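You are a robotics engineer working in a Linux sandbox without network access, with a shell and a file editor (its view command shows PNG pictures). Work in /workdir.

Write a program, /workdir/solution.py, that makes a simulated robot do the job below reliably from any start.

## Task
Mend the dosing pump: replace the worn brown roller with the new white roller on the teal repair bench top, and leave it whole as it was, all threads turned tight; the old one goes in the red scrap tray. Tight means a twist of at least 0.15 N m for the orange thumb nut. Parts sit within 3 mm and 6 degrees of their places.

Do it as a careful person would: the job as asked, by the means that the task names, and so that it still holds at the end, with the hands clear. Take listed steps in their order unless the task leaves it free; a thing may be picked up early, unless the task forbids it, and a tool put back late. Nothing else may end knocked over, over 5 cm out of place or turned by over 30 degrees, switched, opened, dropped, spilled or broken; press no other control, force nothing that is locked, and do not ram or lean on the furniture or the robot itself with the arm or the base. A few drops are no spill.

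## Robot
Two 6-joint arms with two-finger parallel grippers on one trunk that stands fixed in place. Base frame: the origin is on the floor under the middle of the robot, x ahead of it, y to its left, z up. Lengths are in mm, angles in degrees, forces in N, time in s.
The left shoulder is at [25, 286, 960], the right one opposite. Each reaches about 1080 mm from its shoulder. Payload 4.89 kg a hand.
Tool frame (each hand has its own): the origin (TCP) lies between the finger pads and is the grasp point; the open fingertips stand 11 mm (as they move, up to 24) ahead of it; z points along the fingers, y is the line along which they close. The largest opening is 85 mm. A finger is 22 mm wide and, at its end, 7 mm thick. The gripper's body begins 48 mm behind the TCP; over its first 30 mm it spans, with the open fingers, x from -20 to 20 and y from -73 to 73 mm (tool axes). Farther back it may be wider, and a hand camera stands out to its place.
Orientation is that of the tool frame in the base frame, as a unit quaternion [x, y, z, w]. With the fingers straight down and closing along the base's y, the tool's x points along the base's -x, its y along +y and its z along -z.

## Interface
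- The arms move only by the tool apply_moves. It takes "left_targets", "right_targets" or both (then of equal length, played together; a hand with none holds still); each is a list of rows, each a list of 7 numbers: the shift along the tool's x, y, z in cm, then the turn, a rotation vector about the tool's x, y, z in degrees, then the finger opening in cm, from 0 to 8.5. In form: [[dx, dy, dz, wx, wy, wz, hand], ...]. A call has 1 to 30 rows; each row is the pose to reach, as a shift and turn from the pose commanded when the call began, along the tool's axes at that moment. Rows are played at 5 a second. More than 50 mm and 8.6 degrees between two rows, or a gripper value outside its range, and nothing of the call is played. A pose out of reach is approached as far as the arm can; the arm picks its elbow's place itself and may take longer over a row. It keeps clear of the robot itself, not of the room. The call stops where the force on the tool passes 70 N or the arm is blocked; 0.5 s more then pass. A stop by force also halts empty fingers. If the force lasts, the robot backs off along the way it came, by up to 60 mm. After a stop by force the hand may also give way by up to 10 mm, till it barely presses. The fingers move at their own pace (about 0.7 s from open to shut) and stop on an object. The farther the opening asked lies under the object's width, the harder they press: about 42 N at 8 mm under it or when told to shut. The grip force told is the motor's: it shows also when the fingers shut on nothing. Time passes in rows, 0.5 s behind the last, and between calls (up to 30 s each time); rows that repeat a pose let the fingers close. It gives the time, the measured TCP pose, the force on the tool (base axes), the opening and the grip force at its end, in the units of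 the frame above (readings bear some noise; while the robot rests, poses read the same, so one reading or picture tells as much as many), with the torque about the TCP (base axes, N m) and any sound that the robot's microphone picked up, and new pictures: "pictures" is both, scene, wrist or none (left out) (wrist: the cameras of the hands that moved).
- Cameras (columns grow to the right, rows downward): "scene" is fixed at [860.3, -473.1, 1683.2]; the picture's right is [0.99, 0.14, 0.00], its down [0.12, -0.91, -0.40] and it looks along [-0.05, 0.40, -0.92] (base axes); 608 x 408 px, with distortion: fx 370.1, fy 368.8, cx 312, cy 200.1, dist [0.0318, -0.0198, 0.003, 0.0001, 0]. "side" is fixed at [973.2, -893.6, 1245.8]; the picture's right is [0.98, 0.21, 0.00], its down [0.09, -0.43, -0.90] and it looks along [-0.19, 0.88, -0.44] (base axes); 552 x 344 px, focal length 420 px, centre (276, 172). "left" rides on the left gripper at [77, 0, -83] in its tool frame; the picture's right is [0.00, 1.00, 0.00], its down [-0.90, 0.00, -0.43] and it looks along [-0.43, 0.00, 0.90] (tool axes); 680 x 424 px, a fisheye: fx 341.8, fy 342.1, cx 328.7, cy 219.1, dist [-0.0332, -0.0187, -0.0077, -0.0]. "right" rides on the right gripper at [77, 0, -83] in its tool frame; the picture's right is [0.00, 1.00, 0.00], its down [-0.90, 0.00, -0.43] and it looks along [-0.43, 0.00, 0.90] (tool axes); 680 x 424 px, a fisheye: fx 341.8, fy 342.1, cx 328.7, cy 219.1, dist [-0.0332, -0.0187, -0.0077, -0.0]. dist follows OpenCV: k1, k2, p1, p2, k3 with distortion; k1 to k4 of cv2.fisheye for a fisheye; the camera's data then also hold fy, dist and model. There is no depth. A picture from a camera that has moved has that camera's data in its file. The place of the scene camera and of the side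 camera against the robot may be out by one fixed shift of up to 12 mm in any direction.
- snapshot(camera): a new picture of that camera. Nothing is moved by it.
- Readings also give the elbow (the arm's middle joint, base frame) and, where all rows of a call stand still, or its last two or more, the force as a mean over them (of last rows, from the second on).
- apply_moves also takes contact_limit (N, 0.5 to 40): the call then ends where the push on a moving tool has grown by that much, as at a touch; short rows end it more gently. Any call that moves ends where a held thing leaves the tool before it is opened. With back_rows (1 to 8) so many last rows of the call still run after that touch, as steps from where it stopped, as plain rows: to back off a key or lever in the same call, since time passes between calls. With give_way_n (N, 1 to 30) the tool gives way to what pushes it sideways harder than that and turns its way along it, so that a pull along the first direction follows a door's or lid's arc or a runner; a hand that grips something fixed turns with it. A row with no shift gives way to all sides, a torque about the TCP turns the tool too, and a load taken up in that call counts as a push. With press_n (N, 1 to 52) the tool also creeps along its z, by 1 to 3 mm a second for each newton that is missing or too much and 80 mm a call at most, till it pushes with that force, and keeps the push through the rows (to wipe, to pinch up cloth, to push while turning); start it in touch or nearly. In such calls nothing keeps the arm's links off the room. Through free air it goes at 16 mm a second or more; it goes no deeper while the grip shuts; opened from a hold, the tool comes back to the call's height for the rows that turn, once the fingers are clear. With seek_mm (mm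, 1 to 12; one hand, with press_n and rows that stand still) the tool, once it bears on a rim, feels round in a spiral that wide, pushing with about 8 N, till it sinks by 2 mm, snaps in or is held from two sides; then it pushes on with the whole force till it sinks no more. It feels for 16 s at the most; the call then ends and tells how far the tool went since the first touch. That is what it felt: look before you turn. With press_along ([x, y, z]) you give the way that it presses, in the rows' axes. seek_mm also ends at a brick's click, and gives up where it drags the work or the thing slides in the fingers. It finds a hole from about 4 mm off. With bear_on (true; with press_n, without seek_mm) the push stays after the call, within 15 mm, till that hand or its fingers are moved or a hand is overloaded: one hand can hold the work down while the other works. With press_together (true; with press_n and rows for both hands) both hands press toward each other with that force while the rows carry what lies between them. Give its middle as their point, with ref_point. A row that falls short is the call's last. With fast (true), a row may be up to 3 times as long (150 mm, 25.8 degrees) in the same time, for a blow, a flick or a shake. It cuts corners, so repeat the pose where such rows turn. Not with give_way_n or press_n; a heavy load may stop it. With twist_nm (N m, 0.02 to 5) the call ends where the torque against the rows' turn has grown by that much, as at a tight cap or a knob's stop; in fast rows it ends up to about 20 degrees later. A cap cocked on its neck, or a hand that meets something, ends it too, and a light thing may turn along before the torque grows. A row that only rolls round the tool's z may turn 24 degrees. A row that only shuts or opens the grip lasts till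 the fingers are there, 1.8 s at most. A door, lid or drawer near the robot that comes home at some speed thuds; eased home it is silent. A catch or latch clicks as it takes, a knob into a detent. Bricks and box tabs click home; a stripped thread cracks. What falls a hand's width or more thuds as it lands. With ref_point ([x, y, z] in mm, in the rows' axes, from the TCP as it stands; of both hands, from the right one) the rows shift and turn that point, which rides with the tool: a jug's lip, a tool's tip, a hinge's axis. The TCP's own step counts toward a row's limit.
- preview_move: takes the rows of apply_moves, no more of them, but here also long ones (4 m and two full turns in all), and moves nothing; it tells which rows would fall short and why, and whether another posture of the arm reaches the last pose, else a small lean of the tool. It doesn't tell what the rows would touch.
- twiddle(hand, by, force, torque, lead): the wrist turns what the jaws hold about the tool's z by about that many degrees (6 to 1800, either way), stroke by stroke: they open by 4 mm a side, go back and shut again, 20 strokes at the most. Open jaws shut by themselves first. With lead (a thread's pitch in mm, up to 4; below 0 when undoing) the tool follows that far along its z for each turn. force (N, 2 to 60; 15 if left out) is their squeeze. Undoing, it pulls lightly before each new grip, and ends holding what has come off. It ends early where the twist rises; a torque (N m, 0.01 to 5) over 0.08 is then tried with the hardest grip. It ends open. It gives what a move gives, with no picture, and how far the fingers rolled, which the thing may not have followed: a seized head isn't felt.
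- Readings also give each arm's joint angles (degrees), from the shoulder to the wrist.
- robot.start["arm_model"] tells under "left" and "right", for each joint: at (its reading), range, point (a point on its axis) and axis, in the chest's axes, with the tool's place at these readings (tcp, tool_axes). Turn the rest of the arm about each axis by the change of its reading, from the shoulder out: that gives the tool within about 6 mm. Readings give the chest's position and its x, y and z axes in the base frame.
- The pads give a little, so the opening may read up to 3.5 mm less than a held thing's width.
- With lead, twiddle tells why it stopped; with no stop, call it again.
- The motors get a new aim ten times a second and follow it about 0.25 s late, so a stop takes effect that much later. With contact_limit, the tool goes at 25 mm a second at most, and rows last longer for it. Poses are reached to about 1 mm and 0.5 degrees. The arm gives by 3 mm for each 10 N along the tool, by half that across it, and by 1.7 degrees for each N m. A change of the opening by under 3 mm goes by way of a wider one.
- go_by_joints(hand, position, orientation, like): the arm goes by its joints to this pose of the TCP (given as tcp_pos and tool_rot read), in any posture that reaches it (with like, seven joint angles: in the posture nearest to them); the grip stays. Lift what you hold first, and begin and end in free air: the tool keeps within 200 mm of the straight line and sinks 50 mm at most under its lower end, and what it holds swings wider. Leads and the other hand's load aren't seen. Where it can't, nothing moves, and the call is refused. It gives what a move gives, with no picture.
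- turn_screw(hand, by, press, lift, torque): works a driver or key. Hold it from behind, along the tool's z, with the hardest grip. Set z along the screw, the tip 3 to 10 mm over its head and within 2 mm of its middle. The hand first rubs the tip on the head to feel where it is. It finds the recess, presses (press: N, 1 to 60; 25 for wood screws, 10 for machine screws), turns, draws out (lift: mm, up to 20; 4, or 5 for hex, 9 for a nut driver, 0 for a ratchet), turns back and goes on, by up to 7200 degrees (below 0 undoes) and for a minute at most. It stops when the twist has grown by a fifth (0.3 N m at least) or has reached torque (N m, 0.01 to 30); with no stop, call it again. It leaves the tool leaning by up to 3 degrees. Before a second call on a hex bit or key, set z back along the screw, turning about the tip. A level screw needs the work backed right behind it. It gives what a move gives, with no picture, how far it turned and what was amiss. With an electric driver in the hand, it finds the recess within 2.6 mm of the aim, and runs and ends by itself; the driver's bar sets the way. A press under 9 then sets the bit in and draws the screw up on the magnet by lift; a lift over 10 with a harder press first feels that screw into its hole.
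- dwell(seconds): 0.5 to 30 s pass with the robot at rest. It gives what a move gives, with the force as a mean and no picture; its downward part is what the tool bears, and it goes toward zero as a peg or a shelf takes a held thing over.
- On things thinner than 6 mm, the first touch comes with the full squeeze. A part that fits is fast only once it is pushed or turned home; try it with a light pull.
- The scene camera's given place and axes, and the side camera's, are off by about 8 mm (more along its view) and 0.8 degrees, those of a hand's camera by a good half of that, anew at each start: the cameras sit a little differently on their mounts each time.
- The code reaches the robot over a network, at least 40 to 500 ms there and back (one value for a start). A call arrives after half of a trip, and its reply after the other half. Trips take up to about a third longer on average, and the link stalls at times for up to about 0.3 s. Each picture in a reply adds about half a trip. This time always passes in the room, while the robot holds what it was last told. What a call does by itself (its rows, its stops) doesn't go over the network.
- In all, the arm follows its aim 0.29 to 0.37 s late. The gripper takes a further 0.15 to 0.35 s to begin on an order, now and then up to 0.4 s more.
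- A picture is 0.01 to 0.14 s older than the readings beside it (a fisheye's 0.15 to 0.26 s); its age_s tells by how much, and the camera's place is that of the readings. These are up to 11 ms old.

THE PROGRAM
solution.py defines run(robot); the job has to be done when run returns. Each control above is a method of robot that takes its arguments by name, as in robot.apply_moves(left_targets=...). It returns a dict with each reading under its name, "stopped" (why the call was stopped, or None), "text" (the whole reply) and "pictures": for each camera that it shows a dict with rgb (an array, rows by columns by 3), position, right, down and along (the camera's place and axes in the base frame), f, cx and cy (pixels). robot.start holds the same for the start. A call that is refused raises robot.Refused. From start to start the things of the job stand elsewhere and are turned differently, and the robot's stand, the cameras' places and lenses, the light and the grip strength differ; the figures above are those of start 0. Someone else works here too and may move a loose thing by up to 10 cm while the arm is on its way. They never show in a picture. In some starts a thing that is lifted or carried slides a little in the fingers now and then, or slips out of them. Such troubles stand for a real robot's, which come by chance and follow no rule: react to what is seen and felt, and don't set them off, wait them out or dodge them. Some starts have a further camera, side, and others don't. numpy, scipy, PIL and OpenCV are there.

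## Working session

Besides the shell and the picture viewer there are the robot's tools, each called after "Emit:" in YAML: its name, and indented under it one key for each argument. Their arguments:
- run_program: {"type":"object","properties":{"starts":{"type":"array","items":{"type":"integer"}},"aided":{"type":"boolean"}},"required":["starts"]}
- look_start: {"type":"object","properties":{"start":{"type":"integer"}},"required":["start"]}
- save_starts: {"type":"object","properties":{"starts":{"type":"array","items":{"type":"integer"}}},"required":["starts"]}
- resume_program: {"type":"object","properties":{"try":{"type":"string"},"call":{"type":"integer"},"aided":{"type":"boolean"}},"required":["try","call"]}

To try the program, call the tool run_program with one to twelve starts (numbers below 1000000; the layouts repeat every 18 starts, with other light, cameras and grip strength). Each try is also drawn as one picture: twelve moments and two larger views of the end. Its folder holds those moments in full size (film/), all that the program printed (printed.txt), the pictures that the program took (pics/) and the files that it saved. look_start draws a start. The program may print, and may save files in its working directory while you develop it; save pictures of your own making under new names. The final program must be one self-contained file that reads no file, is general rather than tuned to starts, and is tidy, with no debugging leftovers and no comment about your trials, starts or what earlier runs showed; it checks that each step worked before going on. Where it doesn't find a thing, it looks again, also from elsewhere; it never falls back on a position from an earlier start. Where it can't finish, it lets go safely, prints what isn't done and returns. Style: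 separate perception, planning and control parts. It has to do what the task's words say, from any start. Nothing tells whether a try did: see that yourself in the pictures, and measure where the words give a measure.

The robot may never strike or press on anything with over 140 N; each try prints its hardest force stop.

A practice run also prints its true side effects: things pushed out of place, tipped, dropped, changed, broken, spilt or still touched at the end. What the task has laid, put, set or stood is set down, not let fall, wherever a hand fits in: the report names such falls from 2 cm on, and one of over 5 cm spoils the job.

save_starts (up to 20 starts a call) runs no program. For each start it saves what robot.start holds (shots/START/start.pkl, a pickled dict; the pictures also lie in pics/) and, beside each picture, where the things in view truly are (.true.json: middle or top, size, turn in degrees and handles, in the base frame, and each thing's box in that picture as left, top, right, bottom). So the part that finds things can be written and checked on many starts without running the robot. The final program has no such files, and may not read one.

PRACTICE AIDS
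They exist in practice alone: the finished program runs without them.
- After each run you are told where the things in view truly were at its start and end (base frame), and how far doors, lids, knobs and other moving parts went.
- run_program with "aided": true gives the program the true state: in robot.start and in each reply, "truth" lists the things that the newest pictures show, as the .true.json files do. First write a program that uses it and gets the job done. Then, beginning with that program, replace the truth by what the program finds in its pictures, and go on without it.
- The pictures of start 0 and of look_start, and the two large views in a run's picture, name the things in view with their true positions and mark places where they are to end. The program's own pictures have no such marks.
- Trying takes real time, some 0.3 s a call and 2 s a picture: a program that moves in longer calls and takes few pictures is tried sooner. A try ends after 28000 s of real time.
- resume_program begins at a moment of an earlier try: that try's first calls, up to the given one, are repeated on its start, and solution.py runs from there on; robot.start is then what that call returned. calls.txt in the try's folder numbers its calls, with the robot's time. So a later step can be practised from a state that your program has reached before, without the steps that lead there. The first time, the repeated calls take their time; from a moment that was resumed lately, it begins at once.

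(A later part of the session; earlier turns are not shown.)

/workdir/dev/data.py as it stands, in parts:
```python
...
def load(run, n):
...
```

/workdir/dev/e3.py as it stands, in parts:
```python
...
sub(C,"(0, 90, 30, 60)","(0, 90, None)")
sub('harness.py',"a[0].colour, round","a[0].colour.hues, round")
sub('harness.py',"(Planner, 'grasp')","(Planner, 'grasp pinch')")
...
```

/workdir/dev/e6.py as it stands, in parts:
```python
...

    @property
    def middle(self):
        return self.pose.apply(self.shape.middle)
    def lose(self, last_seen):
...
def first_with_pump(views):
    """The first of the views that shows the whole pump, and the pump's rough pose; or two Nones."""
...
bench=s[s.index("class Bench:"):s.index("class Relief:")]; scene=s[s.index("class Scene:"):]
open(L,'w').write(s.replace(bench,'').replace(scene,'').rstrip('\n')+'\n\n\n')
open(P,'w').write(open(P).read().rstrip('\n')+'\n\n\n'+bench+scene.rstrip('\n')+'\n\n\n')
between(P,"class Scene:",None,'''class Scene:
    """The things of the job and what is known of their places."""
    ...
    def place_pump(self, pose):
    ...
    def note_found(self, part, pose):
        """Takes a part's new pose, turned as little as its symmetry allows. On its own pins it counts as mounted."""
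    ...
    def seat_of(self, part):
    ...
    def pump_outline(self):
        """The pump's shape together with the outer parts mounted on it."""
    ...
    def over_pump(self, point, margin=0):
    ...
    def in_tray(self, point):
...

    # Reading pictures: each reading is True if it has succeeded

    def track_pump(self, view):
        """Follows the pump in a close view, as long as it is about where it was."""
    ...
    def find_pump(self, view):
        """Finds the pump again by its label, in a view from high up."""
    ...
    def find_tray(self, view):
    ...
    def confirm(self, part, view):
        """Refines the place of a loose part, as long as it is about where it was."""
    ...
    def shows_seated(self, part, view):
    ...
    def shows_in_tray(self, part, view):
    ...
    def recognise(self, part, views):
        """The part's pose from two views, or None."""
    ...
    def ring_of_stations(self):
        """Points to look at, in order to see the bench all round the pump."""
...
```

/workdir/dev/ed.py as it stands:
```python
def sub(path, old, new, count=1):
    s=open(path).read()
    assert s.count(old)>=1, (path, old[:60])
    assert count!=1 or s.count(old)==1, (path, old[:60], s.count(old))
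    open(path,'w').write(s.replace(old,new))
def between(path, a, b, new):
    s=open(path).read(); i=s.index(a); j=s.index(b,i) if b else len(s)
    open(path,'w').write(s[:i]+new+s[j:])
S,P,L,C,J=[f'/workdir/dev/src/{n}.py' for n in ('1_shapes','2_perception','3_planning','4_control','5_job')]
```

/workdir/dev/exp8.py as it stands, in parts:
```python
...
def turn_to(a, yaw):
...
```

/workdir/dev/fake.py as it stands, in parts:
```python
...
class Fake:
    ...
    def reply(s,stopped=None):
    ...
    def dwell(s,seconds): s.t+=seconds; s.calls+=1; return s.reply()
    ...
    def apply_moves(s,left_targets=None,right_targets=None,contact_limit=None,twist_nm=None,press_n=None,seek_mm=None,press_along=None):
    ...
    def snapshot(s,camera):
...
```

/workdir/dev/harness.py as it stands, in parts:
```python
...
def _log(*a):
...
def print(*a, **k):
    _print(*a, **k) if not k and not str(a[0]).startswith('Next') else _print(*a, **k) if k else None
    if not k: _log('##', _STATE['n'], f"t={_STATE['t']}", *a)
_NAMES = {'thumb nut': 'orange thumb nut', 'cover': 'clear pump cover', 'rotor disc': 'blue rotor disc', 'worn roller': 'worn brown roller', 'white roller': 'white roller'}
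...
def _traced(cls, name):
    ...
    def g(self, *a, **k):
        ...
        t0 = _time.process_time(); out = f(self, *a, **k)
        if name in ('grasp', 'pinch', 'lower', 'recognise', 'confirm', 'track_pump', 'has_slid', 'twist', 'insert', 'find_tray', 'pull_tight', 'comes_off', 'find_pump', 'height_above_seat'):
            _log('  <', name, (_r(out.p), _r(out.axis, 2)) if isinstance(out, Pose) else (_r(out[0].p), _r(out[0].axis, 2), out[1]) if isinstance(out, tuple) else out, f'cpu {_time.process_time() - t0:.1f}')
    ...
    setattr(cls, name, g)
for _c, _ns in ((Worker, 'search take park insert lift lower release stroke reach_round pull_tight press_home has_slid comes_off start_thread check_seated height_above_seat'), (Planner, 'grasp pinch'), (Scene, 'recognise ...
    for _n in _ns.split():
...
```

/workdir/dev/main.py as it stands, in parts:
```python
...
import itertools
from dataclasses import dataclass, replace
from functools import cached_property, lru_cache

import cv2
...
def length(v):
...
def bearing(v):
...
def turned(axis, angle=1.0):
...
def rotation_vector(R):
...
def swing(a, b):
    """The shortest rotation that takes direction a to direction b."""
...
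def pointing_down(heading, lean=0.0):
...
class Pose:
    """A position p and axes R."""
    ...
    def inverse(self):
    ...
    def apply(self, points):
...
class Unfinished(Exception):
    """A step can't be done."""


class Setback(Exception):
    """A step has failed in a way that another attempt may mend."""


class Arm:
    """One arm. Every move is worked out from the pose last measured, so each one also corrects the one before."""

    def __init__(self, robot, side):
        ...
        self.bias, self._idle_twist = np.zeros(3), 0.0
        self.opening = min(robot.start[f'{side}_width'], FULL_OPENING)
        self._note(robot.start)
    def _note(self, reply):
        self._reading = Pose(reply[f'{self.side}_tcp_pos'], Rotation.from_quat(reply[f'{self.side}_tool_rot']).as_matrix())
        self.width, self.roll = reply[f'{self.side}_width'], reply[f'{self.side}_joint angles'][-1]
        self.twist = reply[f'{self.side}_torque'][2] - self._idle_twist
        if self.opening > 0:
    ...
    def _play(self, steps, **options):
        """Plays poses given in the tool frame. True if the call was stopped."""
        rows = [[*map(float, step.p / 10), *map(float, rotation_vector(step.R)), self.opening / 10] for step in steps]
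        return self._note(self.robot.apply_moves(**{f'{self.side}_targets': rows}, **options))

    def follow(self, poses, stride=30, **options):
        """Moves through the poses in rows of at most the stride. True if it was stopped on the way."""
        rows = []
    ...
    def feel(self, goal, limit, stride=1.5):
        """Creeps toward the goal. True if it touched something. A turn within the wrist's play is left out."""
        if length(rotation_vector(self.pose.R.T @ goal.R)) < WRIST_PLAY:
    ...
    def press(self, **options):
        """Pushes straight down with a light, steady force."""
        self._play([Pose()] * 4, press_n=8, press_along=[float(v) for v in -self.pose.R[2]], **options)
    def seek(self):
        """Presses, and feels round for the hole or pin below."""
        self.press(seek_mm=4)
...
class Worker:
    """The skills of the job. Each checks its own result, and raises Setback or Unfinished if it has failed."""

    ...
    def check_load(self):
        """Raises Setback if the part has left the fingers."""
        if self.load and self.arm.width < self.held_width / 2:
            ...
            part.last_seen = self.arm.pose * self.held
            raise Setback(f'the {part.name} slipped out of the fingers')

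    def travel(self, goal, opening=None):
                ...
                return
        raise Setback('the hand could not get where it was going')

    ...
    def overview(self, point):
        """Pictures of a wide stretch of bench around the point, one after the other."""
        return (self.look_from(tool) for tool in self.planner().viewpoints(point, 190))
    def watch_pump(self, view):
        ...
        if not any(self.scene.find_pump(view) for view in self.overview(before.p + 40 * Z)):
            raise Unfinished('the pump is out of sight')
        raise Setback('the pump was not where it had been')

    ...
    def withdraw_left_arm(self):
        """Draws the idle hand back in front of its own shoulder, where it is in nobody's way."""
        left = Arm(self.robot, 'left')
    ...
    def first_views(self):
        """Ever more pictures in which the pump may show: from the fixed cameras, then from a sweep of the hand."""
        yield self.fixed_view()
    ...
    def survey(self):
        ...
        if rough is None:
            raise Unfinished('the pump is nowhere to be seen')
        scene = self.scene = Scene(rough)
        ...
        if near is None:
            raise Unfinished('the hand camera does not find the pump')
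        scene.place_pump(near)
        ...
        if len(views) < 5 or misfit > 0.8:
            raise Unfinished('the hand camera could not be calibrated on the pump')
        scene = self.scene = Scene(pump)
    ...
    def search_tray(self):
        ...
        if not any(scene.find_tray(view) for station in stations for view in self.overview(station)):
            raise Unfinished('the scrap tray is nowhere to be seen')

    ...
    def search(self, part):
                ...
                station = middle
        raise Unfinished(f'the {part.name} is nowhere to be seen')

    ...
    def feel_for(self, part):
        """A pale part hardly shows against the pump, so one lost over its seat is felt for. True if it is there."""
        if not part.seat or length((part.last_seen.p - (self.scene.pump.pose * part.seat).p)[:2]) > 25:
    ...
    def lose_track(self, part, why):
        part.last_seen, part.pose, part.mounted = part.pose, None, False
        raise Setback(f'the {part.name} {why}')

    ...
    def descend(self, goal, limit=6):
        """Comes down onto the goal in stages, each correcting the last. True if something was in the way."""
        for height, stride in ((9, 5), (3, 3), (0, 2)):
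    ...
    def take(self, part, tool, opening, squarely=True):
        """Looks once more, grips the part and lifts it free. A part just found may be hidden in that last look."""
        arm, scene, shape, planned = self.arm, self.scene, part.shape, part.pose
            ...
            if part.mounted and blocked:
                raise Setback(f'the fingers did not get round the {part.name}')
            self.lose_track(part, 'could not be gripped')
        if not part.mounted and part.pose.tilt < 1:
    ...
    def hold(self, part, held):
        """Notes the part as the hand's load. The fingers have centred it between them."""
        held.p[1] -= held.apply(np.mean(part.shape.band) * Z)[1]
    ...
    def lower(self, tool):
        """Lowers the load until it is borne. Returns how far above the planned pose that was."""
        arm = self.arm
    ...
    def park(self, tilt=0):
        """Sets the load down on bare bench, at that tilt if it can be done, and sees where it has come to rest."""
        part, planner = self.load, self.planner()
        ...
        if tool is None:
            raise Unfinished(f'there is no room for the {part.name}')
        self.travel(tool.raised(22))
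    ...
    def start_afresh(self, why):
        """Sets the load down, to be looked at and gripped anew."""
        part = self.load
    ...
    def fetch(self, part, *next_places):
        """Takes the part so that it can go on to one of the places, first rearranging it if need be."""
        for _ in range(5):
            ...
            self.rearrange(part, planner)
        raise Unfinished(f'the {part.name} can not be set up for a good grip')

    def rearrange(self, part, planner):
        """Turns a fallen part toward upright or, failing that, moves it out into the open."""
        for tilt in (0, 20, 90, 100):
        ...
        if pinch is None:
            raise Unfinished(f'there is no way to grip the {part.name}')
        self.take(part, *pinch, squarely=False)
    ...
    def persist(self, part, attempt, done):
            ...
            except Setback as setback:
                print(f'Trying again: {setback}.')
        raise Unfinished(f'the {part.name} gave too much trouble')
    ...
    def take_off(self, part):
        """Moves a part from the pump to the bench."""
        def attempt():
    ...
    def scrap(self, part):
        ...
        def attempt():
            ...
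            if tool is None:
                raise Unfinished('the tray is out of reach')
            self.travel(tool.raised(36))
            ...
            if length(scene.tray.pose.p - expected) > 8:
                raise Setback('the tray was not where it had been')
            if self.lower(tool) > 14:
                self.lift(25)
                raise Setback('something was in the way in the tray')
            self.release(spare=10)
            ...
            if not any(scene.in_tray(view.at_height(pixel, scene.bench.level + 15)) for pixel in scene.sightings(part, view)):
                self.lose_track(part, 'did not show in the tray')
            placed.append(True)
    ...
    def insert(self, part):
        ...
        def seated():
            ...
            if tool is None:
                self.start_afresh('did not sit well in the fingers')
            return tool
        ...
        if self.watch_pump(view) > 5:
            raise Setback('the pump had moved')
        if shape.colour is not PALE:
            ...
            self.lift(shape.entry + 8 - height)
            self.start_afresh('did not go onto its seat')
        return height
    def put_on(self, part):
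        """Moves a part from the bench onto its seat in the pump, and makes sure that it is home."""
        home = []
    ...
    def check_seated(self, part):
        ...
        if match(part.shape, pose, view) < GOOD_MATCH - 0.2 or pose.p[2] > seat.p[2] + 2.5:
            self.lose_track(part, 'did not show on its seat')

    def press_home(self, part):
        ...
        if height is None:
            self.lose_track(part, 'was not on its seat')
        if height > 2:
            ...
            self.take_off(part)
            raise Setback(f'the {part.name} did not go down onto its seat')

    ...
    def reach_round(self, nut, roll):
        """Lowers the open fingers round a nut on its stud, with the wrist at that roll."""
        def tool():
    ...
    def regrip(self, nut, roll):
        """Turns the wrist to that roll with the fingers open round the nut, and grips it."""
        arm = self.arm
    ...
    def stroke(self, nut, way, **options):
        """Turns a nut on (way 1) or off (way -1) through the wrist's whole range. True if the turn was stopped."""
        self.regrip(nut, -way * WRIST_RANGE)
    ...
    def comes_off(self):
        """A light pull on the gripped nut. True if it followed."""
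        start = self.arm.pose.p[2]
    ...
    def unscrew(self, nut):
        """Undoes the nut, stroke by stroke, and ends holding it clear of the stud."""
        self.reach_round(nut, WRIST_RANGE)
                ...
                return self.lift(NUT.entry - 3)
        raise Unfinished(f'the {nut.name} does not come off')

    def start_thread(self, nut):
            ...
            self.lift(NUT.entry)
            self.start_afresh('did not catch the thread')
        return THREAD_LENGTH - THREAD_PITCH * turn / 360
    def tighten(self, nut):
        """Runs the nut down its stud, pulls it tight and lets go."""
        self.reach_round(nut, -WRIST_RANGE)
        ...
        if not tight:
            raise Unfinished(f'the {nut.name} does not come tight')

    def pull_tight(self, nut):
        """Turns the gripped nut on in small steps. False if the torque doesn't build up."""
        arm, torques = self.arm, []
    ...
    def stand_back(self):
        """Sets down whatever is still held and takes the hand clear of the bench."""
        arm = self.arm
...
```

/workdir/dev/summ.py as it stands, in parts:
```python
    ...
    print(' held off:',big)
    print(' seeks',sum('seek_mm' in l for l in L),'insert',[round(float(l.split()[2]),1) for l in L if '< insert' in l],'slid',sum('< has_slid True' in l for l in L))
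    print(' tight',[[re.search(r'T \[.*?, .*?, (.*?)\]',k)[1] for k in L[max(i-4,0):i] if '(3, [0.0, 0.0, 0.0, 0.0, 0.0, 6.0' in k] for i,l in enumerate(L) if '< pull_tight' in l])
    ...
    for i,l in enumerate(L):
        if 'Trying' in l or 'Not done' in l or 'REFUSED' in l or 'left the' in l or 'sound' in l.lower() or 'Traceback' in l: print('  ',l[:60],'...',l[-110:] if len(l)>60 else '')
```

```bash
cd /workdir/dev; cp src_v2/* src/; python - <<'E'
s=open('e6.py').read()
s=s.replace("""open(P,'w').write(open(P).read().rstrip('\\n')+""","""old=open(P).read(); open(P,'w').write(old.rstrip('\\n')+""")
open('e6.py','w').write(s)
E
python e6.py && cat > src/4_control.py <<'E'
# ======================================================================================================================
# Control: moves of the arm, and the skills built on them
# ======================================================================================================================

# The torque at which a nut is felt to seat, the one aimed at, and the least accepted if the pads slip before that.
SEATING_TORQUE, AIMED_TORQUE, ENOUGH_TORQUE = 0.12, 0.33, 0.24
NUT_OPENING = 36
WRIST_PLAY = 0.6


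class Unfinished(Exception):
    """A step can't be done."""


class Setback(Exception):
    """A step has failed in a way that another attempt may mend."""


def retried(action, times):
    """Calls action(number of the attempt) until it gets through without a setback."""
    for number in range(times):
        try:
            return action(number)
        except Setback as setback:
            if number == times - 1:
                raise Unfinished(setback) from setback
            print(f'Trying again: {setback}.')


class Arm:
    """One arm. Every move is worked out from the pose last measured, so each one also corrects the one before."""

    def __init__(self, robot, side):
        self.robot, self.side = robot, side
        self.bias, self._idle_twist = np.zeros(3), 0.0
        self.opening = min(robot.start[f'{side}_width'], FULL_OPENING)
        self._note(robot.start)

    def _note(self, reply):
        axes = Rotation.from_quat(reply[f'{self.side}_tool_rot']).as_matrix()
        self._reading = Pose(reply[f'{self.side}_tcp_pos'], axes)
        self.width, self.roll = reply[f'{self.side}_width'], reply[f'{self.side}_joint angles'][-1]
        self.twist = reply[f'{self.side}_torque'][2] - self._idle_twist
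        if self.opening > 0:
            self._idle_twist += 0.1 * self.twist
        return bool(reply['stopped'])

    @property
    def pose(self):
        return Pose(self._reading.p + self.bias, self._reading.R)

    def _play(self, steps, **options):
        """Plays poses given in the tool frame. True if the call was stopped."""
        rows = [[*map(float, step.p / 10), *map(float, rotation_vector(step.R)), self.opening / 10] for step in steps]
        return self._note(self.robot.apply_moves(**{f'{self.side}_targets': rows}, **options))

    def follow(self, poses, stride=30, **options):
        """Moves through the poses in rows of at most the stride. True if it was stopped on the way."""
        rows = []
        for a, b in zip([self.pose, *poses], poses):
            count = 1 + int(max(length(b.p - a.p) / stride, a.turn_to(b) / 8) - 1e-6)
            rows += [a.toward(b, share) for share in np.linspace(0, 1, count + 1)[1:]]
        for first in range(0, len(rows), 27):
            batch = rows[first:first + 27]
            if first:
                batch.insert(0, self.pose.toward(batch[0], 0.5))
            if length(batch[0].p - self.pose.p) > 48 or self.pose.turn_to(batch[0]) > 8.5:
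                return True
            if self._play([self.pose.inverse() * pose for pose in batch], **options):
                return True
        return False

    def feel(self, goal, limit, stride=1.5):
        """Creeps toward the goal. True if it touched something. A turn within the wrist's play is left out."""
        if self.pose.turn_to(goal) < WRIST_PLAY:
            goal = Pose(goal.p + (goal.axis - self.pose.axis) * fingertip(self.width), self.pose.R)
        return self.follow([goal], stride, contact_limit=limit)

    def grip(self, opening):
        self.opening = float(np.clip(opening, 0, FULL_OPENING))
        self._play([Pose()])

    def let_go(self, opening):
        """Opens the fingers and draws them up clear of what they were round."""
        self.grip(opening)
        self.follow([self.pose.raised(30)], 12)

    def spin(self, angle, pivot=(0, 0, 0), pitch=0.0, step=23.9, **options):
        """Rolls about the tool's z through the pivot, along a thread of that pitch. True if it was stopped."""
        angles = np.linspace(0, angle, 2 + int(abs(angle) / step))[1:]
        steps = [Pose(pivot).raised(pitch * a / 360).spun(a) * Pose(pivot).inverse() for a in angles]
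        return self._play(steps, **options)

    def press(self, **options):
        """Pushes straight down with a light, steady force."""
        self._play([Pose()] * 4, press_n=8, press_along=[float(v) for v in -self.pose.R[2]], **options)

    def seek(self):
        """Presses, and feels round for the hole or pin below."""
        self.press(seek_mm=4)

    def look(self, mount):
        """A picture from the hand at rest. The camera's stated place is steadier than the TCP's, and corrects it."""
        self._note(self.robot.dwell(seconds=0.5))
        view = View(self.robot.snapshot(camera=self.side)['pictures'][self.side], mount, self.width)
        self.bias += 0.2 * np.clip(view.tool.p - self.pose.p, -2, 2)
        return view


class Worker:
    """The skills of the job. Each checks its own result, and raises Setback or Unfinished if it has failed."""

    def __init__(self, robot):
        self.robot, self.arm = robot, Arm(robot, 'right')
        self.kinematics = Kinematics(robot.start, 'right')
        self.mount, self.scene, self.just_found = np.zeros(6), None, None
        self.load = self.held = self.held_width = None

    # Moving and looking

    def planner(self, without=None):
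        return Planner(self.kinematics, self.scene, without)

    def check_load(self):
        """Raises Setback if the part has left the fingers."""
        if self.load and self.arm.width < self.held_width / 2:
            part, self.load = self.load, None
            part.lose(self.arm.pose * self.held)
            raise Setback(f'the {part.name} slipped out of the fingers')

    def travel(self, goal, opening=None):
        arm = self.arm
        carried = [*finger_solids(round(arm.width))]
        if self.load:
            carried.append(self.held.apply(self.load.shape.points))
        elif opening is not None:
            arm.opening = min(opening, FULL_OPENING)
            carried += finger_solids(round(arm.opening))
        stride = 22 if self.load else 32
        for _ in range(3):
            stopped = arm.follow(self.planner().path(arm.pose, goal, carried, stride), stride + 3)
            self.check_load()
            if stopped:
                arm.follow([arm.pose.raised(30)])
            elif length(arm.pose.p - goal.p) < 4 and arm.pose.turn_to(goal) < 1.5:
                return
        raise Setback('the hand could not get where it was going')

    def look(self):
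        view = self.arm.look(self.mount)
        self.check_load()
        if self.scene:
            self.scene.bench.add_view(view)
        return view

    def look_from(self, tool):
        self.travel(tool, FULL_OPENING)
        return self.look()

    def fixed_view(self, camera='scene'):
        return View(self.robot.snapshot(camera=camera)['pictures'][camera])

    def overview(self, point):
        """Pictures of a wide stretch of bench around the point, one after the other."""
        return (self.look_from(tool) for tool in self.planner().viewpoints(point, 190))

    def watch_pump(self, view):
        """Follows the pump in that view and returns how far it has moved. Raises Setback if it had to be sought."""
        before = self.scene.pump.pose
        if self.scene.track_pump(view):
            return length(self.scene.pump.pose.p - before.p)
        self.arm.follow([self.arm.pose.raised(50)])
        if not any(self.scene.find_pump(view) for view in self.overview(before.p + 40 * Z)):
            raise Unfinished('the pump is out of sight')
        raise Setback('the pump was not where it had been')

    def examine_rotor(self, reading):
        """Takes a reading of the rotor, from one side after the other until it succeeds."""
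        def attempt(number):
            tools = self.planner().viewpoints(self.scene.pump.pose.p + DISC_SEAT * Z, 70)
            if not tools:
                raise Unfinished('the rotor is out of reach')
            view = self.look_from(tools[number % len(tools)])
            self.watch_pump(view)
            if not reading(view):
                raise Setback('the rotor did not show what was looked for')

        retried(attempt, 4)

    # Getting to know the bench

    def survey(self):
        """Finds the pump, the tray and the new roller, and maps the bench."""
        self.withdraw_left_arm()
        views = retried(lambda _: self.locate_pump(), 3)
        scene = self.scene
        if not any(scene.find_tray(view) for view in reversed(views)):
            self.search_tray()
        spots = [point for view in views for point in scene.spots(scene.new_roller, view)]
        scene.new_roller.lose(Pose(next(filter(scene.plausible, spots), scene.pump.pose.p)))
        self.search(scene.new_roller)

    def withdraw_left_arm(self):
        """Draws the idle hand back in front of its own shoulder, where it is in nobody's way."""
        left = Arm(self.robot, 'left')
        home = Pose(Kinematics(self.robot.start, 'left').shoulder + (420, 10, 120), left.pose.R)
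        left.follow([left.pose.raised(max(0, home.p[2] - left.pose.p[2])), home], 40)

    def first_views(self):
        """Ever more pictures in which the pump may show: from the fixed cameras, then from a sweep of the hand."""
        yield self.fixed_view()
        if 'side' in self.robot.start['pictures']:
            yield self.fixed_view('side')
        for heading in (0, -25, 25, 50):
            point = self.kinematics.shoulder + turned(Z, heading) @ (560, 0, 130)
            self.arm.follow([Pose(point, pointing_down(heading, 15))])
            yield self.look()
            yield self.fixed_view()

    def locate_pump(self):
        """Closes in on the pump and calibrates the hand camera on it. Returns the two widest views."""
        first, rough = first_with_pump(self.first_views())
        if rough is None:
            raise Setback('the pump is nowhere to be seen')
        self.scene = Scene(rough)
        self.scene.bench.add_view(first)
        self.scene.find_tray(first)
        high, near = first_with_pump(self.overview(rough.p + 50 * Z))
        if near is None:
            raise Setback('the hand camera does not find the pump')
        self.scene.place_pump(near)
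        views = [high, *map(self.look_from, self.planner().calibration_poses())]
        mount, pump, misfit = calibrate(views, near, self.scene.pump_outline())
        if len(views) < 5 or misfit > 0.8:
            raise Setback('the hand camera could not be calibrated on the pump')
        self.mount, self.scene = mount, Scene(pump)
        first.pose = Pose(first.pose.p + pump.p - rough.p, first.pose.R)
        for view in (first, *views):
            self.scene.bench.add_view(view)
        return first, high

    def search_tray(self):
        scene = self.scene
        stations = ([scene.tray.pose.p] if scene.tray.pose else []) + self.planner().ring_of_stations()
        if not any(scene.find_tray(view) for station in stations for view in self.overview(station)):
            raise Unfinished('the scrap tray is nowhere to be seen')

    def stations(self, part):
        """Where to look for a part: where it was last, where the fixed camera shows its like, then all round."""
        scene, last = self.scene, part.last_seen.p
        yield np.r_[last[:2], scene.bench.level + (50 if scene.over_pump(last) else 12)]
        spots = filter(scene.plausible, scene.spots(part, self.fixed_view()))
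        yield from sorted(spots, key=lambda point: length(point - last))[:3]
        yield scene.pump.pose.p + 50 * Z
        yield from self.planner().ring_of_stations()

    def search(self, part):
        """Finds a lost part in whatever pose it has come to rest."""
        self.just_found = part
        if part.shape.colour is PALE and self.feel_for(part):
            return
        for station in self.stations(part):
            for _ in range(3):
                views = [self.look_from(tool) for tool in self.planner().viewpoints(station, 70)]
                pose = self.scene.recognise(part, views) if len(views) == 2 else None
                if pose is None:
                    break
                middle = pose.apply(part.shape.middle)
                if length(middle - station) < 50:
                    return self.scene.note_found(part, pose)
                station = middle
        raise Unfinished(f'the {part.name} is nowhere to be seen')

    def height_above_seat(self, part):
        """Presses on a part's seat with a fingertip either side of what stands up through it. None if it is empty."""
        pump, shape = self.scene.pump.pose, part.shape
        top = self.scene.seat_of(part).apply(shape.points[:, 2].max() * Z)
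        opening, heading = (30, pump.yaw + 90) if shape is COVER else (8, bearing(pump.p - top))
        tool = Pose(top + fingertip(opening) * Z, pointing_down(heading))
        self.travel(tool.raised(shape.entry + 15), opening)
        self.arm.feel(tool.raised(-4), 6)
        height = self.arm.pose.p[2] - tool.p[2]
        self.arm.follow([tool.raised(shape.entry + 15)], 12)
        return height if height > -2.5 else None

    def feel_for(self, part):
        """A pale part hardly shows against the pump, so one lost over its seat is felt for. True if it is there."""
        if not part.seat or length((part.last_seen.p - self.scene.seat_of(part).p)[:2]) > 25:
            return False
        height = self.height_above_seat(part)
        if height is not None:
            self.scene.mount(part, height if height > 2 else 0)
        return height is not None

    @staticmethod
    def lose_track(part, why):
        part.lose(part.pose)
        raise Setback(f'the {part.name} {why}')

    def persist(self, part, attempt, done):
        """Makes attempts with the part until done() holds, finding it again whenever it has been lost."""
        def until_done(_):
            for _ in range(3):
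                if self.load is None and part.pose is None:
                    self.search(part)
                if self.load is None and done():
                    return
                attempt()
            raise Setback(f'the {part.name} is not where it should be')

        retried(until_done, 12)

    # Picking up and setting down

    def descend(self, goal, limit=6):
        """Comes down onto the goal in stages, each correcting the last. True if something was in the way."""
        for height, stride in ((9, 5), (3, 3), (0, 2)):
            if self.arm.pose.p[2] > goal.p[2] + height + 1 and self.arm.feel(goal.raised(height), limit, stride):
                return self.arm.pose.p[2] > goal.p[2] + 2.5
        return False

    def take(self, part, tool, opening, squarely=True):
        """Looks once more, grips the part and lifts it free. A part just found may be hidden in that last look."""
        arm, scene, shape, planned = self.arm, self.scene, part.shape, part.pose
        self.travel(tool.raised(28), opening)
        view = self.look()
        if part.mounted:
            self.watch_pump(view)
        elif not scene.confirm(part, view) and part is not self.just_found:
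            self.lose_track(part, 'was not where it had been')
        blocked = self.descend(part.pose * planned.inverse() * tool)
        if not blocked:
            arm.grip(0)
        if blocked or arm.width < 6 or (squarely and abs(arm.width - shape.width) > 4):
            arm.let_go(opening)
            if part.mounted and blocked:
                raise Setback(f'the fingers did not get round the {part.name}')
            self.lose_track(part, 'could not be gripped')
        if not part.mounted and part.pose.tilt < 1:
            scene.confirm(part, self.look())
        self.hold(part, arm.pose.inverse() * part.pose)
        self.lift(shape.entry + 5)

    def hold(self, part, held):
        """Notes the part as the hand's load. The fingers have centred it between them."""
        held.p[1] -= held.apply(np.mean(part.shape.band) * Z)[1]
        self.load, self.held, self.held_width, self.just_found = part, held, self.arm.width, None
        part.pose, part.mounted = None, False

    def lift(self, height):
        goal = self.arm.pose.raised(height)
        for limit in (8, 12, 16):
            touched = self.arm.feel(goal, limit, 4)
            self.check_load()
            if not touched:
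                return
        part = self.load
        self.release()
        self.lose_track(part, 'did not come free')

    def release(self, spare=12):
        """Lets go of the load where it is."""
        part, arm = self.load, self.arm
        part.pose, self.load = arm.pose * self.held, None
        arm.let_go(arm.width + spare)

    def lower(self, tool):
        """Lowers the load until it is borne. Returns how far above the planned pose that was."""
        arm = self.arm
        if not arm.feel(tool.raised(5), 3, 4):
            self.check_load()
            arm.feel(tool.raised(-10), 2.5, 1.2)
        self.check_load()
        return arm.pose.p[2] - tool.p[2]

    def park(self, tilt=0):
        """Sets the load down on bare bench, at that tilt if it can be done, and sees where it has come to rest."""
        part, planner = self.load, self.planner()
        tool = planner.on_bench(part, self.held, tilt) or planner.on_bench(part, self.held, None)
        if tool is None:
            raise Unfinished(f'there is no room for the {part.name}')
        self.travel(tool.raised(22))
        height = self.lower(tool)
        self.release()
        pose = part.pose
        if pose.tilt < 10 and abs(height) < 3:
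            part.pose = Pose([*pose.p[:2], self.scene.bench.level], swing(pose.axis, Z) @ pose.R)
            if self.scene.confirm(part, self.look()):
                return
        part.lose(pose)
        self.search(part)

    def start_afresh(self, why):
        """Sets the load down, to be looked at and gripped anew."""
        part = self.load
        self.park()
        self.lose_track(part, why)

    def fetch(self, part, *next_places):
        """Takes the part so that it can go on to one of the places, first rearranging it if need be."""
        for _ in range(5):
            planner = self.planner(without=part)
            for place in next_places:
                grasp = planner.grasp(part, partial(place, planner))
                if grasp:
                    return self.take(part, *grasp)
            self.rearrange(part, planner)
        raise Unfinished(f'the {part.name} can not be set up for a good grip')

    def rearrange(self, part, planner):
        """Turns a fallen part toward upright or, failing that, moves it out into the open."""
        for tilt in (0, 20, 90, 100):
            if 15 < part.pose.tilt - tilt < HIGHEST_LEAN - LOWEST_LEAN:
                grasp = planner.grasp(part, partial(planner.on_bench, tilt=tilt))
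                if grasp:
                    self.take(part, *grasp)
                    return self.park(tilt)
        pinch = planner.pinch(part)
        if pinch is None:
            raise Unfinished(f'there is no way to grip the {part.name}')
        self.take(part, *pinch, squarely=False)
        self.park(None)

    # Taking the pump apart

    def take_off(self, part):
        """Moves a part from the pump to the bench."""
        def attempt():
            if part.shape is NUT and part.mounted:
                self.unscrew(part)
            if self.load is None:
                self.fetch(part, Planner.on_bench)
            self.park()

        self.persist(part, attempt, lambda: not self.scene.over_pump(part.middle, part.shape.width / 2))

    def take_off_disc(self):
        self.examine_rotor(self.scene.measure_rotor)
        self.take_off(self.scene.disc)

    def scrap_worn_roller(self):
        """Tells the worn roller from the sound ones and sets it down in the tray."""
        scene, placed = self.scene, []
        self.examine_rotor(scene.identify_worn_roller)
        part = scene.worn_roller

        def attempt():
            if self.load is None:
                as_it_lies = partial(Planner.in_tray, tilts=[0 if part.pose.tilt < 45 else 90])
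                self.fetch(part, as_it_lies, Planner.in_tray)
            tool, expected = self.planner().in_tray(part, self.held), scene.tray.pose.p
            if tool is None:
                raise Unfinished('the tray is out of reach')
            self.travel(tool.raised(36))
            if not scene.find_tray(self.look()):
                self.search_tray()
            if length(scene.tray.pose.p - expected) > 8:
                raise Setback('the tray was not where it had been')
            if self.lower(tool) > 14:
                self.lift(25)
                raise Setback('something was in the way in the tray')
            self.release(spare=10)
            placed.append(True)
            if not scene.shows_in_tray(part, self.look()):
                self.lose_track(part, 'did not show in the tray')

        self.persist(part, attempt, lambda: placed and scene.in_tray(part.middle))

    # Putting it together

    def put_on(self, part):
        """Moves a part from the bench onto its seat in the pump, and makes sure that it is home."""
        home = []

        def attempt():
            if not part.mounted:
                if self.load is None:
                    self.fetch(part, Planner.on_seat)
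                rise = self.insert()
                if part.shape is NUT:
                    rise = self.start_thread()
                self.release(spare=9)
                self.scene.mount(part, rise if rise > 1.5 else 0)
            if part.shape is NUT:
                self.tighten(part)
            elif part.shape is DISC:
                self.check_seated(part)
            elif part.rise:
                self.press_home(part)
            self.scene.mount(part)
            home.append(True)

        self.persist(part, attempt, lambda: home)

    def check_grip(self, view):
        """Takes the load's new place in the fingers if it has clearly slid there."""
        held, score = in_hand(self.load.shape, self.held, view)
        if score > 0.85 and (length(held.p - self.held.p) > 3 or self.held.turn_to(held) > 5):
            self.held = held

    def insert(self):
        """Brings the load over its pins and down as far as it goes without turning. Returns how high it has stayed."""
        arm, part, shape = self.arm, self.load, self.load.shape

        def seated():
            return self.planner().on_seat(part, self.held) or self.start_afresh('did not sit well in the fingers')

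        def creep():
            arm.feel(arm.pose.raised(bottom - 3 - arm.pose.p[2]), 4)

        self.check_grip(self.look())
        self.travel(seated().raised(shape.entry + 12))
        view = self.look()
        if self.watch_pump(view) > 5:
            raise Setback('the pump had moved')
        if shape.colour is not PALE:
            self.check_grip(view)
        tool = seated()
        bottom = tool.p[2] + (THREAD_LENGTH if shape is NUT else 0)
        self.descend(tool.raised(shape.entry + 2), limit=4)
        for push in (creep, arm.press, creep, arm.seek):
            self.check_load()
            if arm.pose.p[2] > bottom + 1.5:
                push()
        self.check_load()
        height = arm.pose.p[2] - bottom
        if not -3 < height < max(2.5, shape.entry - 12):
            self.lift(shape.entry + 8 - height)
            self.start_afresh('did not go onto its seat')
        return height

    def check_seated(self, part):
        view = self.look()
        self.watch_pump(view)
        if not self.scene.shows_seated(part, view):
            self.lose_track(part, 'did not show on its seat')

    def press_home(self, part):
        height = self.height_above_seat(part)
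        if height is None:
            self.lose_track(part, 'was not on its seat')
        if height > 2:
            self.scene.mount(part, height)
            self.take_off(part)
            raise Setback(f'the {part.name} did not go down onto its seat')

    # Threads

    def reach_round(self, nut, roll):
        """Lowers the open fingers round a nut on its stud, with the wrist at that roll."""
        def tool():
            height = np.mean(NUT.band) - NUT.depth + fingertip(NUT.width)
            return self.kinematics.with_roll(nut.pose.p + height * Z, -Z, roll)

        self.travel(tool().raised(25), NUT_OPENING)
        self.watch_pump(self.look())
        if self.descend(tool()):
            self.arm.let_go(NUT_OPENING)
            self.lose_track(nut, 'was not where it had been')

    def regrip(self, nut, roll):
        """Turns the wrist to that roll with the fingers open round the nut, and grips it."""
        arm = self.arm
        if abs(roll - arm.roll) > 5:
            arm.grip(NUT_OPENING)
            arm.spin(roll - arm.roll)
        arm.grip(0)
        if abs(arm.width - NUT.width) > 3:
            arm.let_go(NUT_OPENING)
            self.lose_track(nut, 'could not be gripped')

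    def stroke(self, nut, way, **options):
        """Turns a nut on (way 1) or off (way -1) through the wrist's whole range. True if the turn was stopped."""
        self.regrip(nut, -way * WRIST_RANGE)
        before = self.arm.roll
        stopped = self.arm.spin(way * WRIST_RANGE - before, pitch=THREAD_PITCH, **options)
        advance = THREAD_PITCH * (self.arm.roll - before) / 360
        self.scene.mount(nut, np.clip(nut.rise - advance, 0, THREAD_LENGTH + 1))
        return stopped

    def comes_off(self):
        """A light pull on the gripped nut. True if it followed."""
        start = self.arm.pose.p[2]
        self.arm.feel(self.arm.pose.raised(5), 4)
        return self.arm.pose.p[2] - start > 2.5 or self.arm.width < NUT.width / 2

    def unscrew(self, nut):
        """Undoes the nut, stroke by stroke, and ends holding it clear of the stud."""
        self.reach_round(nut, WRIST_RANGE)
        for _ in range(12):
            self.stroke(nut, -1)
            held = self.arm.pose.inverse() * nut.pose
            if nut.rise > THREAD_LENGTH - 0.2 and self.comes_off():
                self.hold(nut, held)
                return self.lift(NUT.entry - 3)
        raise Unfinished(f'the {nut.name} does not come off')

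    def start_thread(self):
        """Turns the held nut on its stud so that a light pull no longer lifts it. Returns how far up it still is."""
        arm, before = self.arm, self.arm.roll
        arm.spin(WRIST_RANGE - before, self.held.apply(NUT_TOP * Z) * (1, 1, 0), THREAD_PITCH, twist_nm=SEATING_TORQUE)
        advance = THREAD_PITCH * (arm.roll - before) / 360
        if self.comes_off():
            self.lift(NUT.entry)
            self.start_afresh('did not catch the thread')
        return THREAD_LENGTH - advance

    def tighten(self, nut):
        """Runs the nut down its stud, pulls it tight and lets go."""
        self.reach_round(nut, -WRIST_RANGE)
        tight = any(self.stroke(nut, 1, twist_nm=SEATING_TORQUE) and self.pull_tight(nut) for _ in range(10))
        self.arm.let_go(NUT_OPENING)
        if not tight:
            raise Unfinished(f'the {nut.name} does not come tight')

    def pull_tight(self, nut):
        """Turns the gripped nut on in small steps. False if the torque doesn't build up."""
        arm, torques = self.arm, []
        if arm.roll > WRIST_RANGE - 80:
            self.regrip(nut, 0)
        while len(torques) < 12 and max(torques, default=0) < AIMED_TORQUE:
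            arm.spin(6, step=2.1)
            torques.append(arm.twist)
        return max(torques) >= AIMED_TORQUE or sorted(torques)[-2] >= ENOUGH_TORQUE

    # Leaving

    def stand_back(self):
        """Sets down whatever is still held and takes the hand clear of the bench."""
        arm = self.arm
        with suppress(Setback, Unfinished):
            if self.load:
                self.park()
        if self.load:
            arm.feel(arm.pose.raised(-150), 3, 5)
            self.load = None
        if arm.opening == 0:
            arm.let_go(arm.width + 10)
        if self.scene:
            arm.follow([arm.pose.raised(40)])
            home = self.kinematics.shoulder + turned(Z, self.kinematics.outward(arm.pose.p)) @ (620, 0, 0)
            home[2] = self.scene.bench.level + 300
            self.travel(self.kinematics.with_roll(home, -Z, arm.roll), FULL_OPENING)


E
cat > src/5_job.py <<'E'
# ======================================================================================================================
# The job
# ======================================================================================================================

STEPS = (
    ('find the pump, the tray and the new roller', Worker.survey),
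    ('take off the left thumb nut', lambda worker: worker.take_off(worker.scene.nuts[0])),
    ('take off the right thumb nut', lambda worker: worker.take_off(worker.scene.nuts[1])),
    ('take off the cover', lambda worker: worker.take_off(worker.scene.cover)),
    ('take off the rotor disc', Worker.take_off_disc),
    ('put the worn roller in the scrap tray', Worker.scrap_worn_roller),
    ('fit the white roller', lambda worker: worker.put_on(worker.scene.new_roller)),
    ('fit the rotor disc', lambda worker: worker.put_on(worker.scene.disc)),
    ('fit the cover', lambda worker: worker.put_on(worker.scene.cover)),
    ('fit and tighten the left thumb nut', lambda worker: worker.put_on(worker.scene.nuts[0])),
    ('fit and tighten the right thumb nut', lambda worker: worker.put_on(worker.scene.nuts[1])),
)


def run(robot):
    worker, to_do = Worker(robot), dict(STEPS)
    try:
        for name, step in STEPS:
            step(worker)
            del to_do[name]
        print('The pump is mended.')
    except Exception as trouble:
        print(f'Stopped, because {trouble}. Not done: {"; ".join(to_do)}.')
    try:
        worker.stand_back()
    except (Setback, robot.Refused) as trouble:
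        print(f'The hand has stopped short of its resting place: {trouble}.')
E
python - <<'E'
from ed import *
sub(S,"from dataclasses import dataclass, replace\nfrom functools import cached_property, lru_cache\n","from contextlib import suppress\nfrom dataclasses import dataclass, replace\nfrom functools import cached_property, lru_cache, partial\n")
sub(S,"    @property\n    def axis(self):","    def turn_to(self, other):\n        return length(rotation_vector(self.R.T @ other.R))\n\n    @property\n    def axis(self):")
open(S,'w').write(open(S).read().rstrip('\n')+'\n\n\n') if False else None
s=open(S).read().rstrip('\n')+'\n\n\n'; open(S,'w').write(s)
sub('harness.py',"has_slid comes_off","check_grip take_off put_on scrap_worn_roller comes_off")
sub('harness.py',"'has_slid', ","")
sub('harness.py',"    if not k: _log('##'","    if str(a[0]).startswith('Stopped'): _log(_tb.format_exc()[-1500:])\n    if not k: _log('##'")
sub('summ.py',"'Not done' in l","'Stopped' in l")
sub('summ.py',""",'slid',sum('< has_slid True' in l for l in L))""",")")
E
./b.sh; awk 'length>120{print FILENAME":"FNR": "$0}' src/*.py; wc -l main.py; (python fake.py 0 "[(1,60,90),(5,50,90)]" 2>&1 | tail -30 > f0.log) & (python fake.py 16 2>&1 | tail -30 > f8.log); wait; cat f0.log f8.log | uniq -c
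```

```text
1752 main.py
      1    ** dropped nut [-105.  -34.   13.] 90
      1 Trying again: the left thumb nut slipped out of the fingers.
      1    ** dropped worn [ -9. -21.  43.] 90
      1 Trying again: the worn roller slipped out of the fingers.
      1    pinched nut 26
      1 The pump is mended.
      1 == 0 (True, [1, 1, 1, 1, 1, 1]) {} sim 673 calls 414 pics 59 seeks 0 cpu 74
      1 The pump is mended.
      1 == 16 (True, [1, 1, 1, 1, 1, 1]) {} sim 578 calls 350 pics 47 seeks 0 cpu 46
```

```bash
cd /workdir/dev; ls; wc -l src/*.py; cat b.sh mk.sh; cat harness.py
```

```text
a.py
b.sh
cal.pkl
cal.py
cal2.pkl
core.py
data
data.py
e1.py
e2.py
e3.py
e4.py
e5.py
e6.py
ed.py
exp6.py
exp7.py
exp8.py
f0.log
f8.log
fake.py
fake_all.log
fk2.py
harness.py
inject.py
lib0.py
m0.png
m1.png
main.py
mk.sh
mont.py
nutlog.py
src
src_v1
src_v2
summ.py
t1.py
t2.py
t3.py
t4.py
t5.py
t6.py
t7.py
t8.py
u1.py
u2.py
u3.py
u4.py
u5.py
u6.py
u7.py
u8.py
u9.py
v1.py
vis.py
w1.py
w2.py
w3.py
w4.py
w5.py
w6.py
w7.py
  262 src/1_shapes.py
  536 src/2_perception.py
  277 src/3_planning.py
  645 src/4_control.py
   32 src/5_job.py
 1752 total
#!/bin/sh
cd /workdir/dev; cat src/[1-5]_*.py > main.py
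#!/bin/sh
# mk.sh [extra files]: builds solution.py with the logging harness
cd /workdir/dev; ./b.sh; cat main.py harness.py "$@" > /workdir/solution.py


# ---- development harness ----
import pickle as _pickle, time as _time, functools as _ft, traceback as _tb
_LOG = []
_STATE = {'n': 0, 'truth': None, 'worker': None, 't': 0}
def _log(*a):
    with open('log.txt', 'a') as f: print(*a, file=f)
def _r(v, n=1): return np.round(np.asarray(v, float), n).tolist()
_print = print
def print(*a, **k):
    _print(*a, **k) if not k and not str(a[0]).startswith('Next') else _print(*a, **k) if k else None
    if str(a[0]).startswith('Stopped'): _log(_tb.format_exc()[-1500:])
    if not k: _log('##', _STATE['n'], f"t={_STATE['t']}", *a)
_NAMES = {'thumb nut': 'orange thumb nut', 'cover': 'clear pump cover', 'rotor disc': 'blue rotor disc', 'worn roller': 'worn brown roller', 'white roller': 'white roller'}
def _compare():
    w, t = _STATE['worker'], _STATE['truth']
    if not t or not w or not w.scene: return
    _STATE['truth'] = None
    out = []
    for part in w.scene.parts:
        pose = w.arm.pose * w.held if part is w.load else part.pose
        name = next((v for k, v in _NAMES.items() if part.name.endswith(k)), None)
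        c = [x for x in t if x['name'] == name]
        if pose is None or not c: continue
        mid = pose.apply(part.shape.middle + (0.5 * Z if part.shape is NUT else 0))
        x = min(c, key=lambda x: length(mid - x['centre']))
        if length(mid - x['centre']) > 60 or (part is not w.load and length((mid - w.arm.pose.p)[:2]) > 45): continue
        out.append(f"{'HELD ' if part is w.load else ''}{part.name} err {_r(mid - x['centre'])} yaw {wrapped(pose.yaw - x['yaw'], part.shape.symmetry or 1e-3):.1f} tilt {pose.tilt:.1f}/{x['tilt']}")
    _log('      ~', '; '.join(out), '| pump', _r(w.scene.pump.pose.p), round(w.scene.pump.pose.yaw, 2), 'bias', _r(w.arm.bias, 2))
class _Proxy:
    def __init__(s, robot): s._robot, s.start, s.Refused = robot, robot.start, robot.Refused
    def __getattr__(s, name):
        def call(**kw):
            if name != 'snapshot': _compare()
            _HOOK(s, name, kw)
            _STATE['n'] += 1
            opts = {k: (_r(v, 2) if k == 'press_along' else v) for k, v in kw.items() if not k.endswith('targets')}
            rows = kw.get('right_targets') or kw.get('left_targets')
            try: r = getattr(s._robot, name)(**kw)
            except s.Refused as e:
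                _log(_STATE['n'], 'REFUSED', name, e, rows and _r(rows, 2)); raise
            if name == 'snapshot':
                t = r.get('truth'); _STATE['truth'] = t['things'] if isinstance(t, dict) else t
                _STATE['pics'] = _STATE.get('pics', 0) + 1
                pic = dict(r['pictures'][kw['camera']]); pic['rgb'] = cv2.imencode('.png', pic['rgb'])[1]
                w = _STATE['worker']
                _pickle.dump(dict(tag=kw['camera'], pic=pic, truth=_STATE['truth'], p=w.arm.pose.p, R=w.arm.pose.R, w=w.arm.width, mount=w.mount, pump=w.scene and (w.scene.pump.pose.p, w.scene.pump.pose.R)), open(f"s{_STATE['n']:03d}_{kw['camera']}.pkl", 'wb'))
                _log(_STATE['n'], 'snapshot', kw['camera'])
            else:
                _STATE['t'] = r['t']
                _log(_STATE['n'], f"t={r['t']}", name[:5], (len(rows), _r(rows[-1], 2)) if rows else '', opts or '', '->', r['right_tcp_pos'], 'J7', r['right_joint angles'][-1], 'w', r['right_width'], 'F', r['right_contact_force'], 'T', r['right_torque'], ('STOP ' + r['stopped'][:110]) if r['stopped'] else '', *[l[:200] for l in r['text'].split('\n') if l.startswith(('sound', 'heard', 'note', 'seek'))])
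            return r
        return call
def _HOOK(proxy, name, kw): pass
def _traced(cls, name):
    f = getattr(cls, name)
    @_ft.wraps(f)
    def g(self, *a, **k):
        _log('  >', name, *[getattr(x, 'name', None) or (_r(x.p) if isinstance(x, Pose) else round(x, 2) if isinstance(x, (int, float)) else '') for x in a])
        t0 = _time.process_time(); out = f(self, *a, **k)
        if name in ('grasp', 'pinch', 'lower', 'recognise', 'confirm', 'track_pump', 'twist', 'insert', 'find_tray', 'pull_tight', 'comes_off', 'find_pump', 'height_above_seat'):
            _log('  <', name, (_r(out.p), _r(out.axis, 2)) if isinstance(out, Pose) else (_r(out[0].p), _r(out[0].axis, 2), out[1]) if isinstance(out, tuple) else out, f'cpu {_time.process_time() - t0:.1f}')
        return out
    setattr(cls, name, g)
for _c, _ns in ((Worker, 'search take park insert lift lower release stroke reach_round pull_tight press_home check_grip take_off put_on scrap_worn_roller comes_off start_thread check_seated height_above_seat'), (Planner, 'grasp pinch'), (Scene, 'recognise confirm track_pump find_tray find_pump'), (Arm, 'twist')):
    for _n in _ns.split():
        if hasattr(_c, _n): _traced(_c, _n)
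_calibrate, _in_hand, _match = calibrate, in_hand, match
def calibrate(*a):
    out = _calibrate(*a); _log('  calibrate', len(a[0]), _r(out[0], 2), _r(out[1].p, 2), round(out[1].yaw, 2), round(out[2], 2)); _print('cal', _r(out[0], 2), _r(out[1].p, 2), round(out[1].yaw, 2), round(out[2], 2)); return out
def in_hand(shape, held, view):
    out = _in_hand(shape, held, view); _log('    in_hand', _r(out[0].p - held.p), _r(rotation_vector(out[0].R @ held.R.T))); return out
def match(*a):
    out = _match(*a); _log('    match', a[0].colour.hues, round(out, 2)); return out
_init, _run = Worker.__init__, run
def _init2(self, robot): _STATE['worker'] = self; _init(self, robot)
Worker.__init__ = _init2
def run(robot):
    t0 = _time.time()
    try: _run(_Proxy(robot))
    except Exception: _log(_tb.format_exc()); _print(_tb.format_exc()[-900:])
    _print('calls', _STATE['n'], 'pics', _STATE.get('pics'), 'sim', _STATE['t'], 'wall', round(_time.time() - t0), 'cpu', round(_time.process_time()))
```

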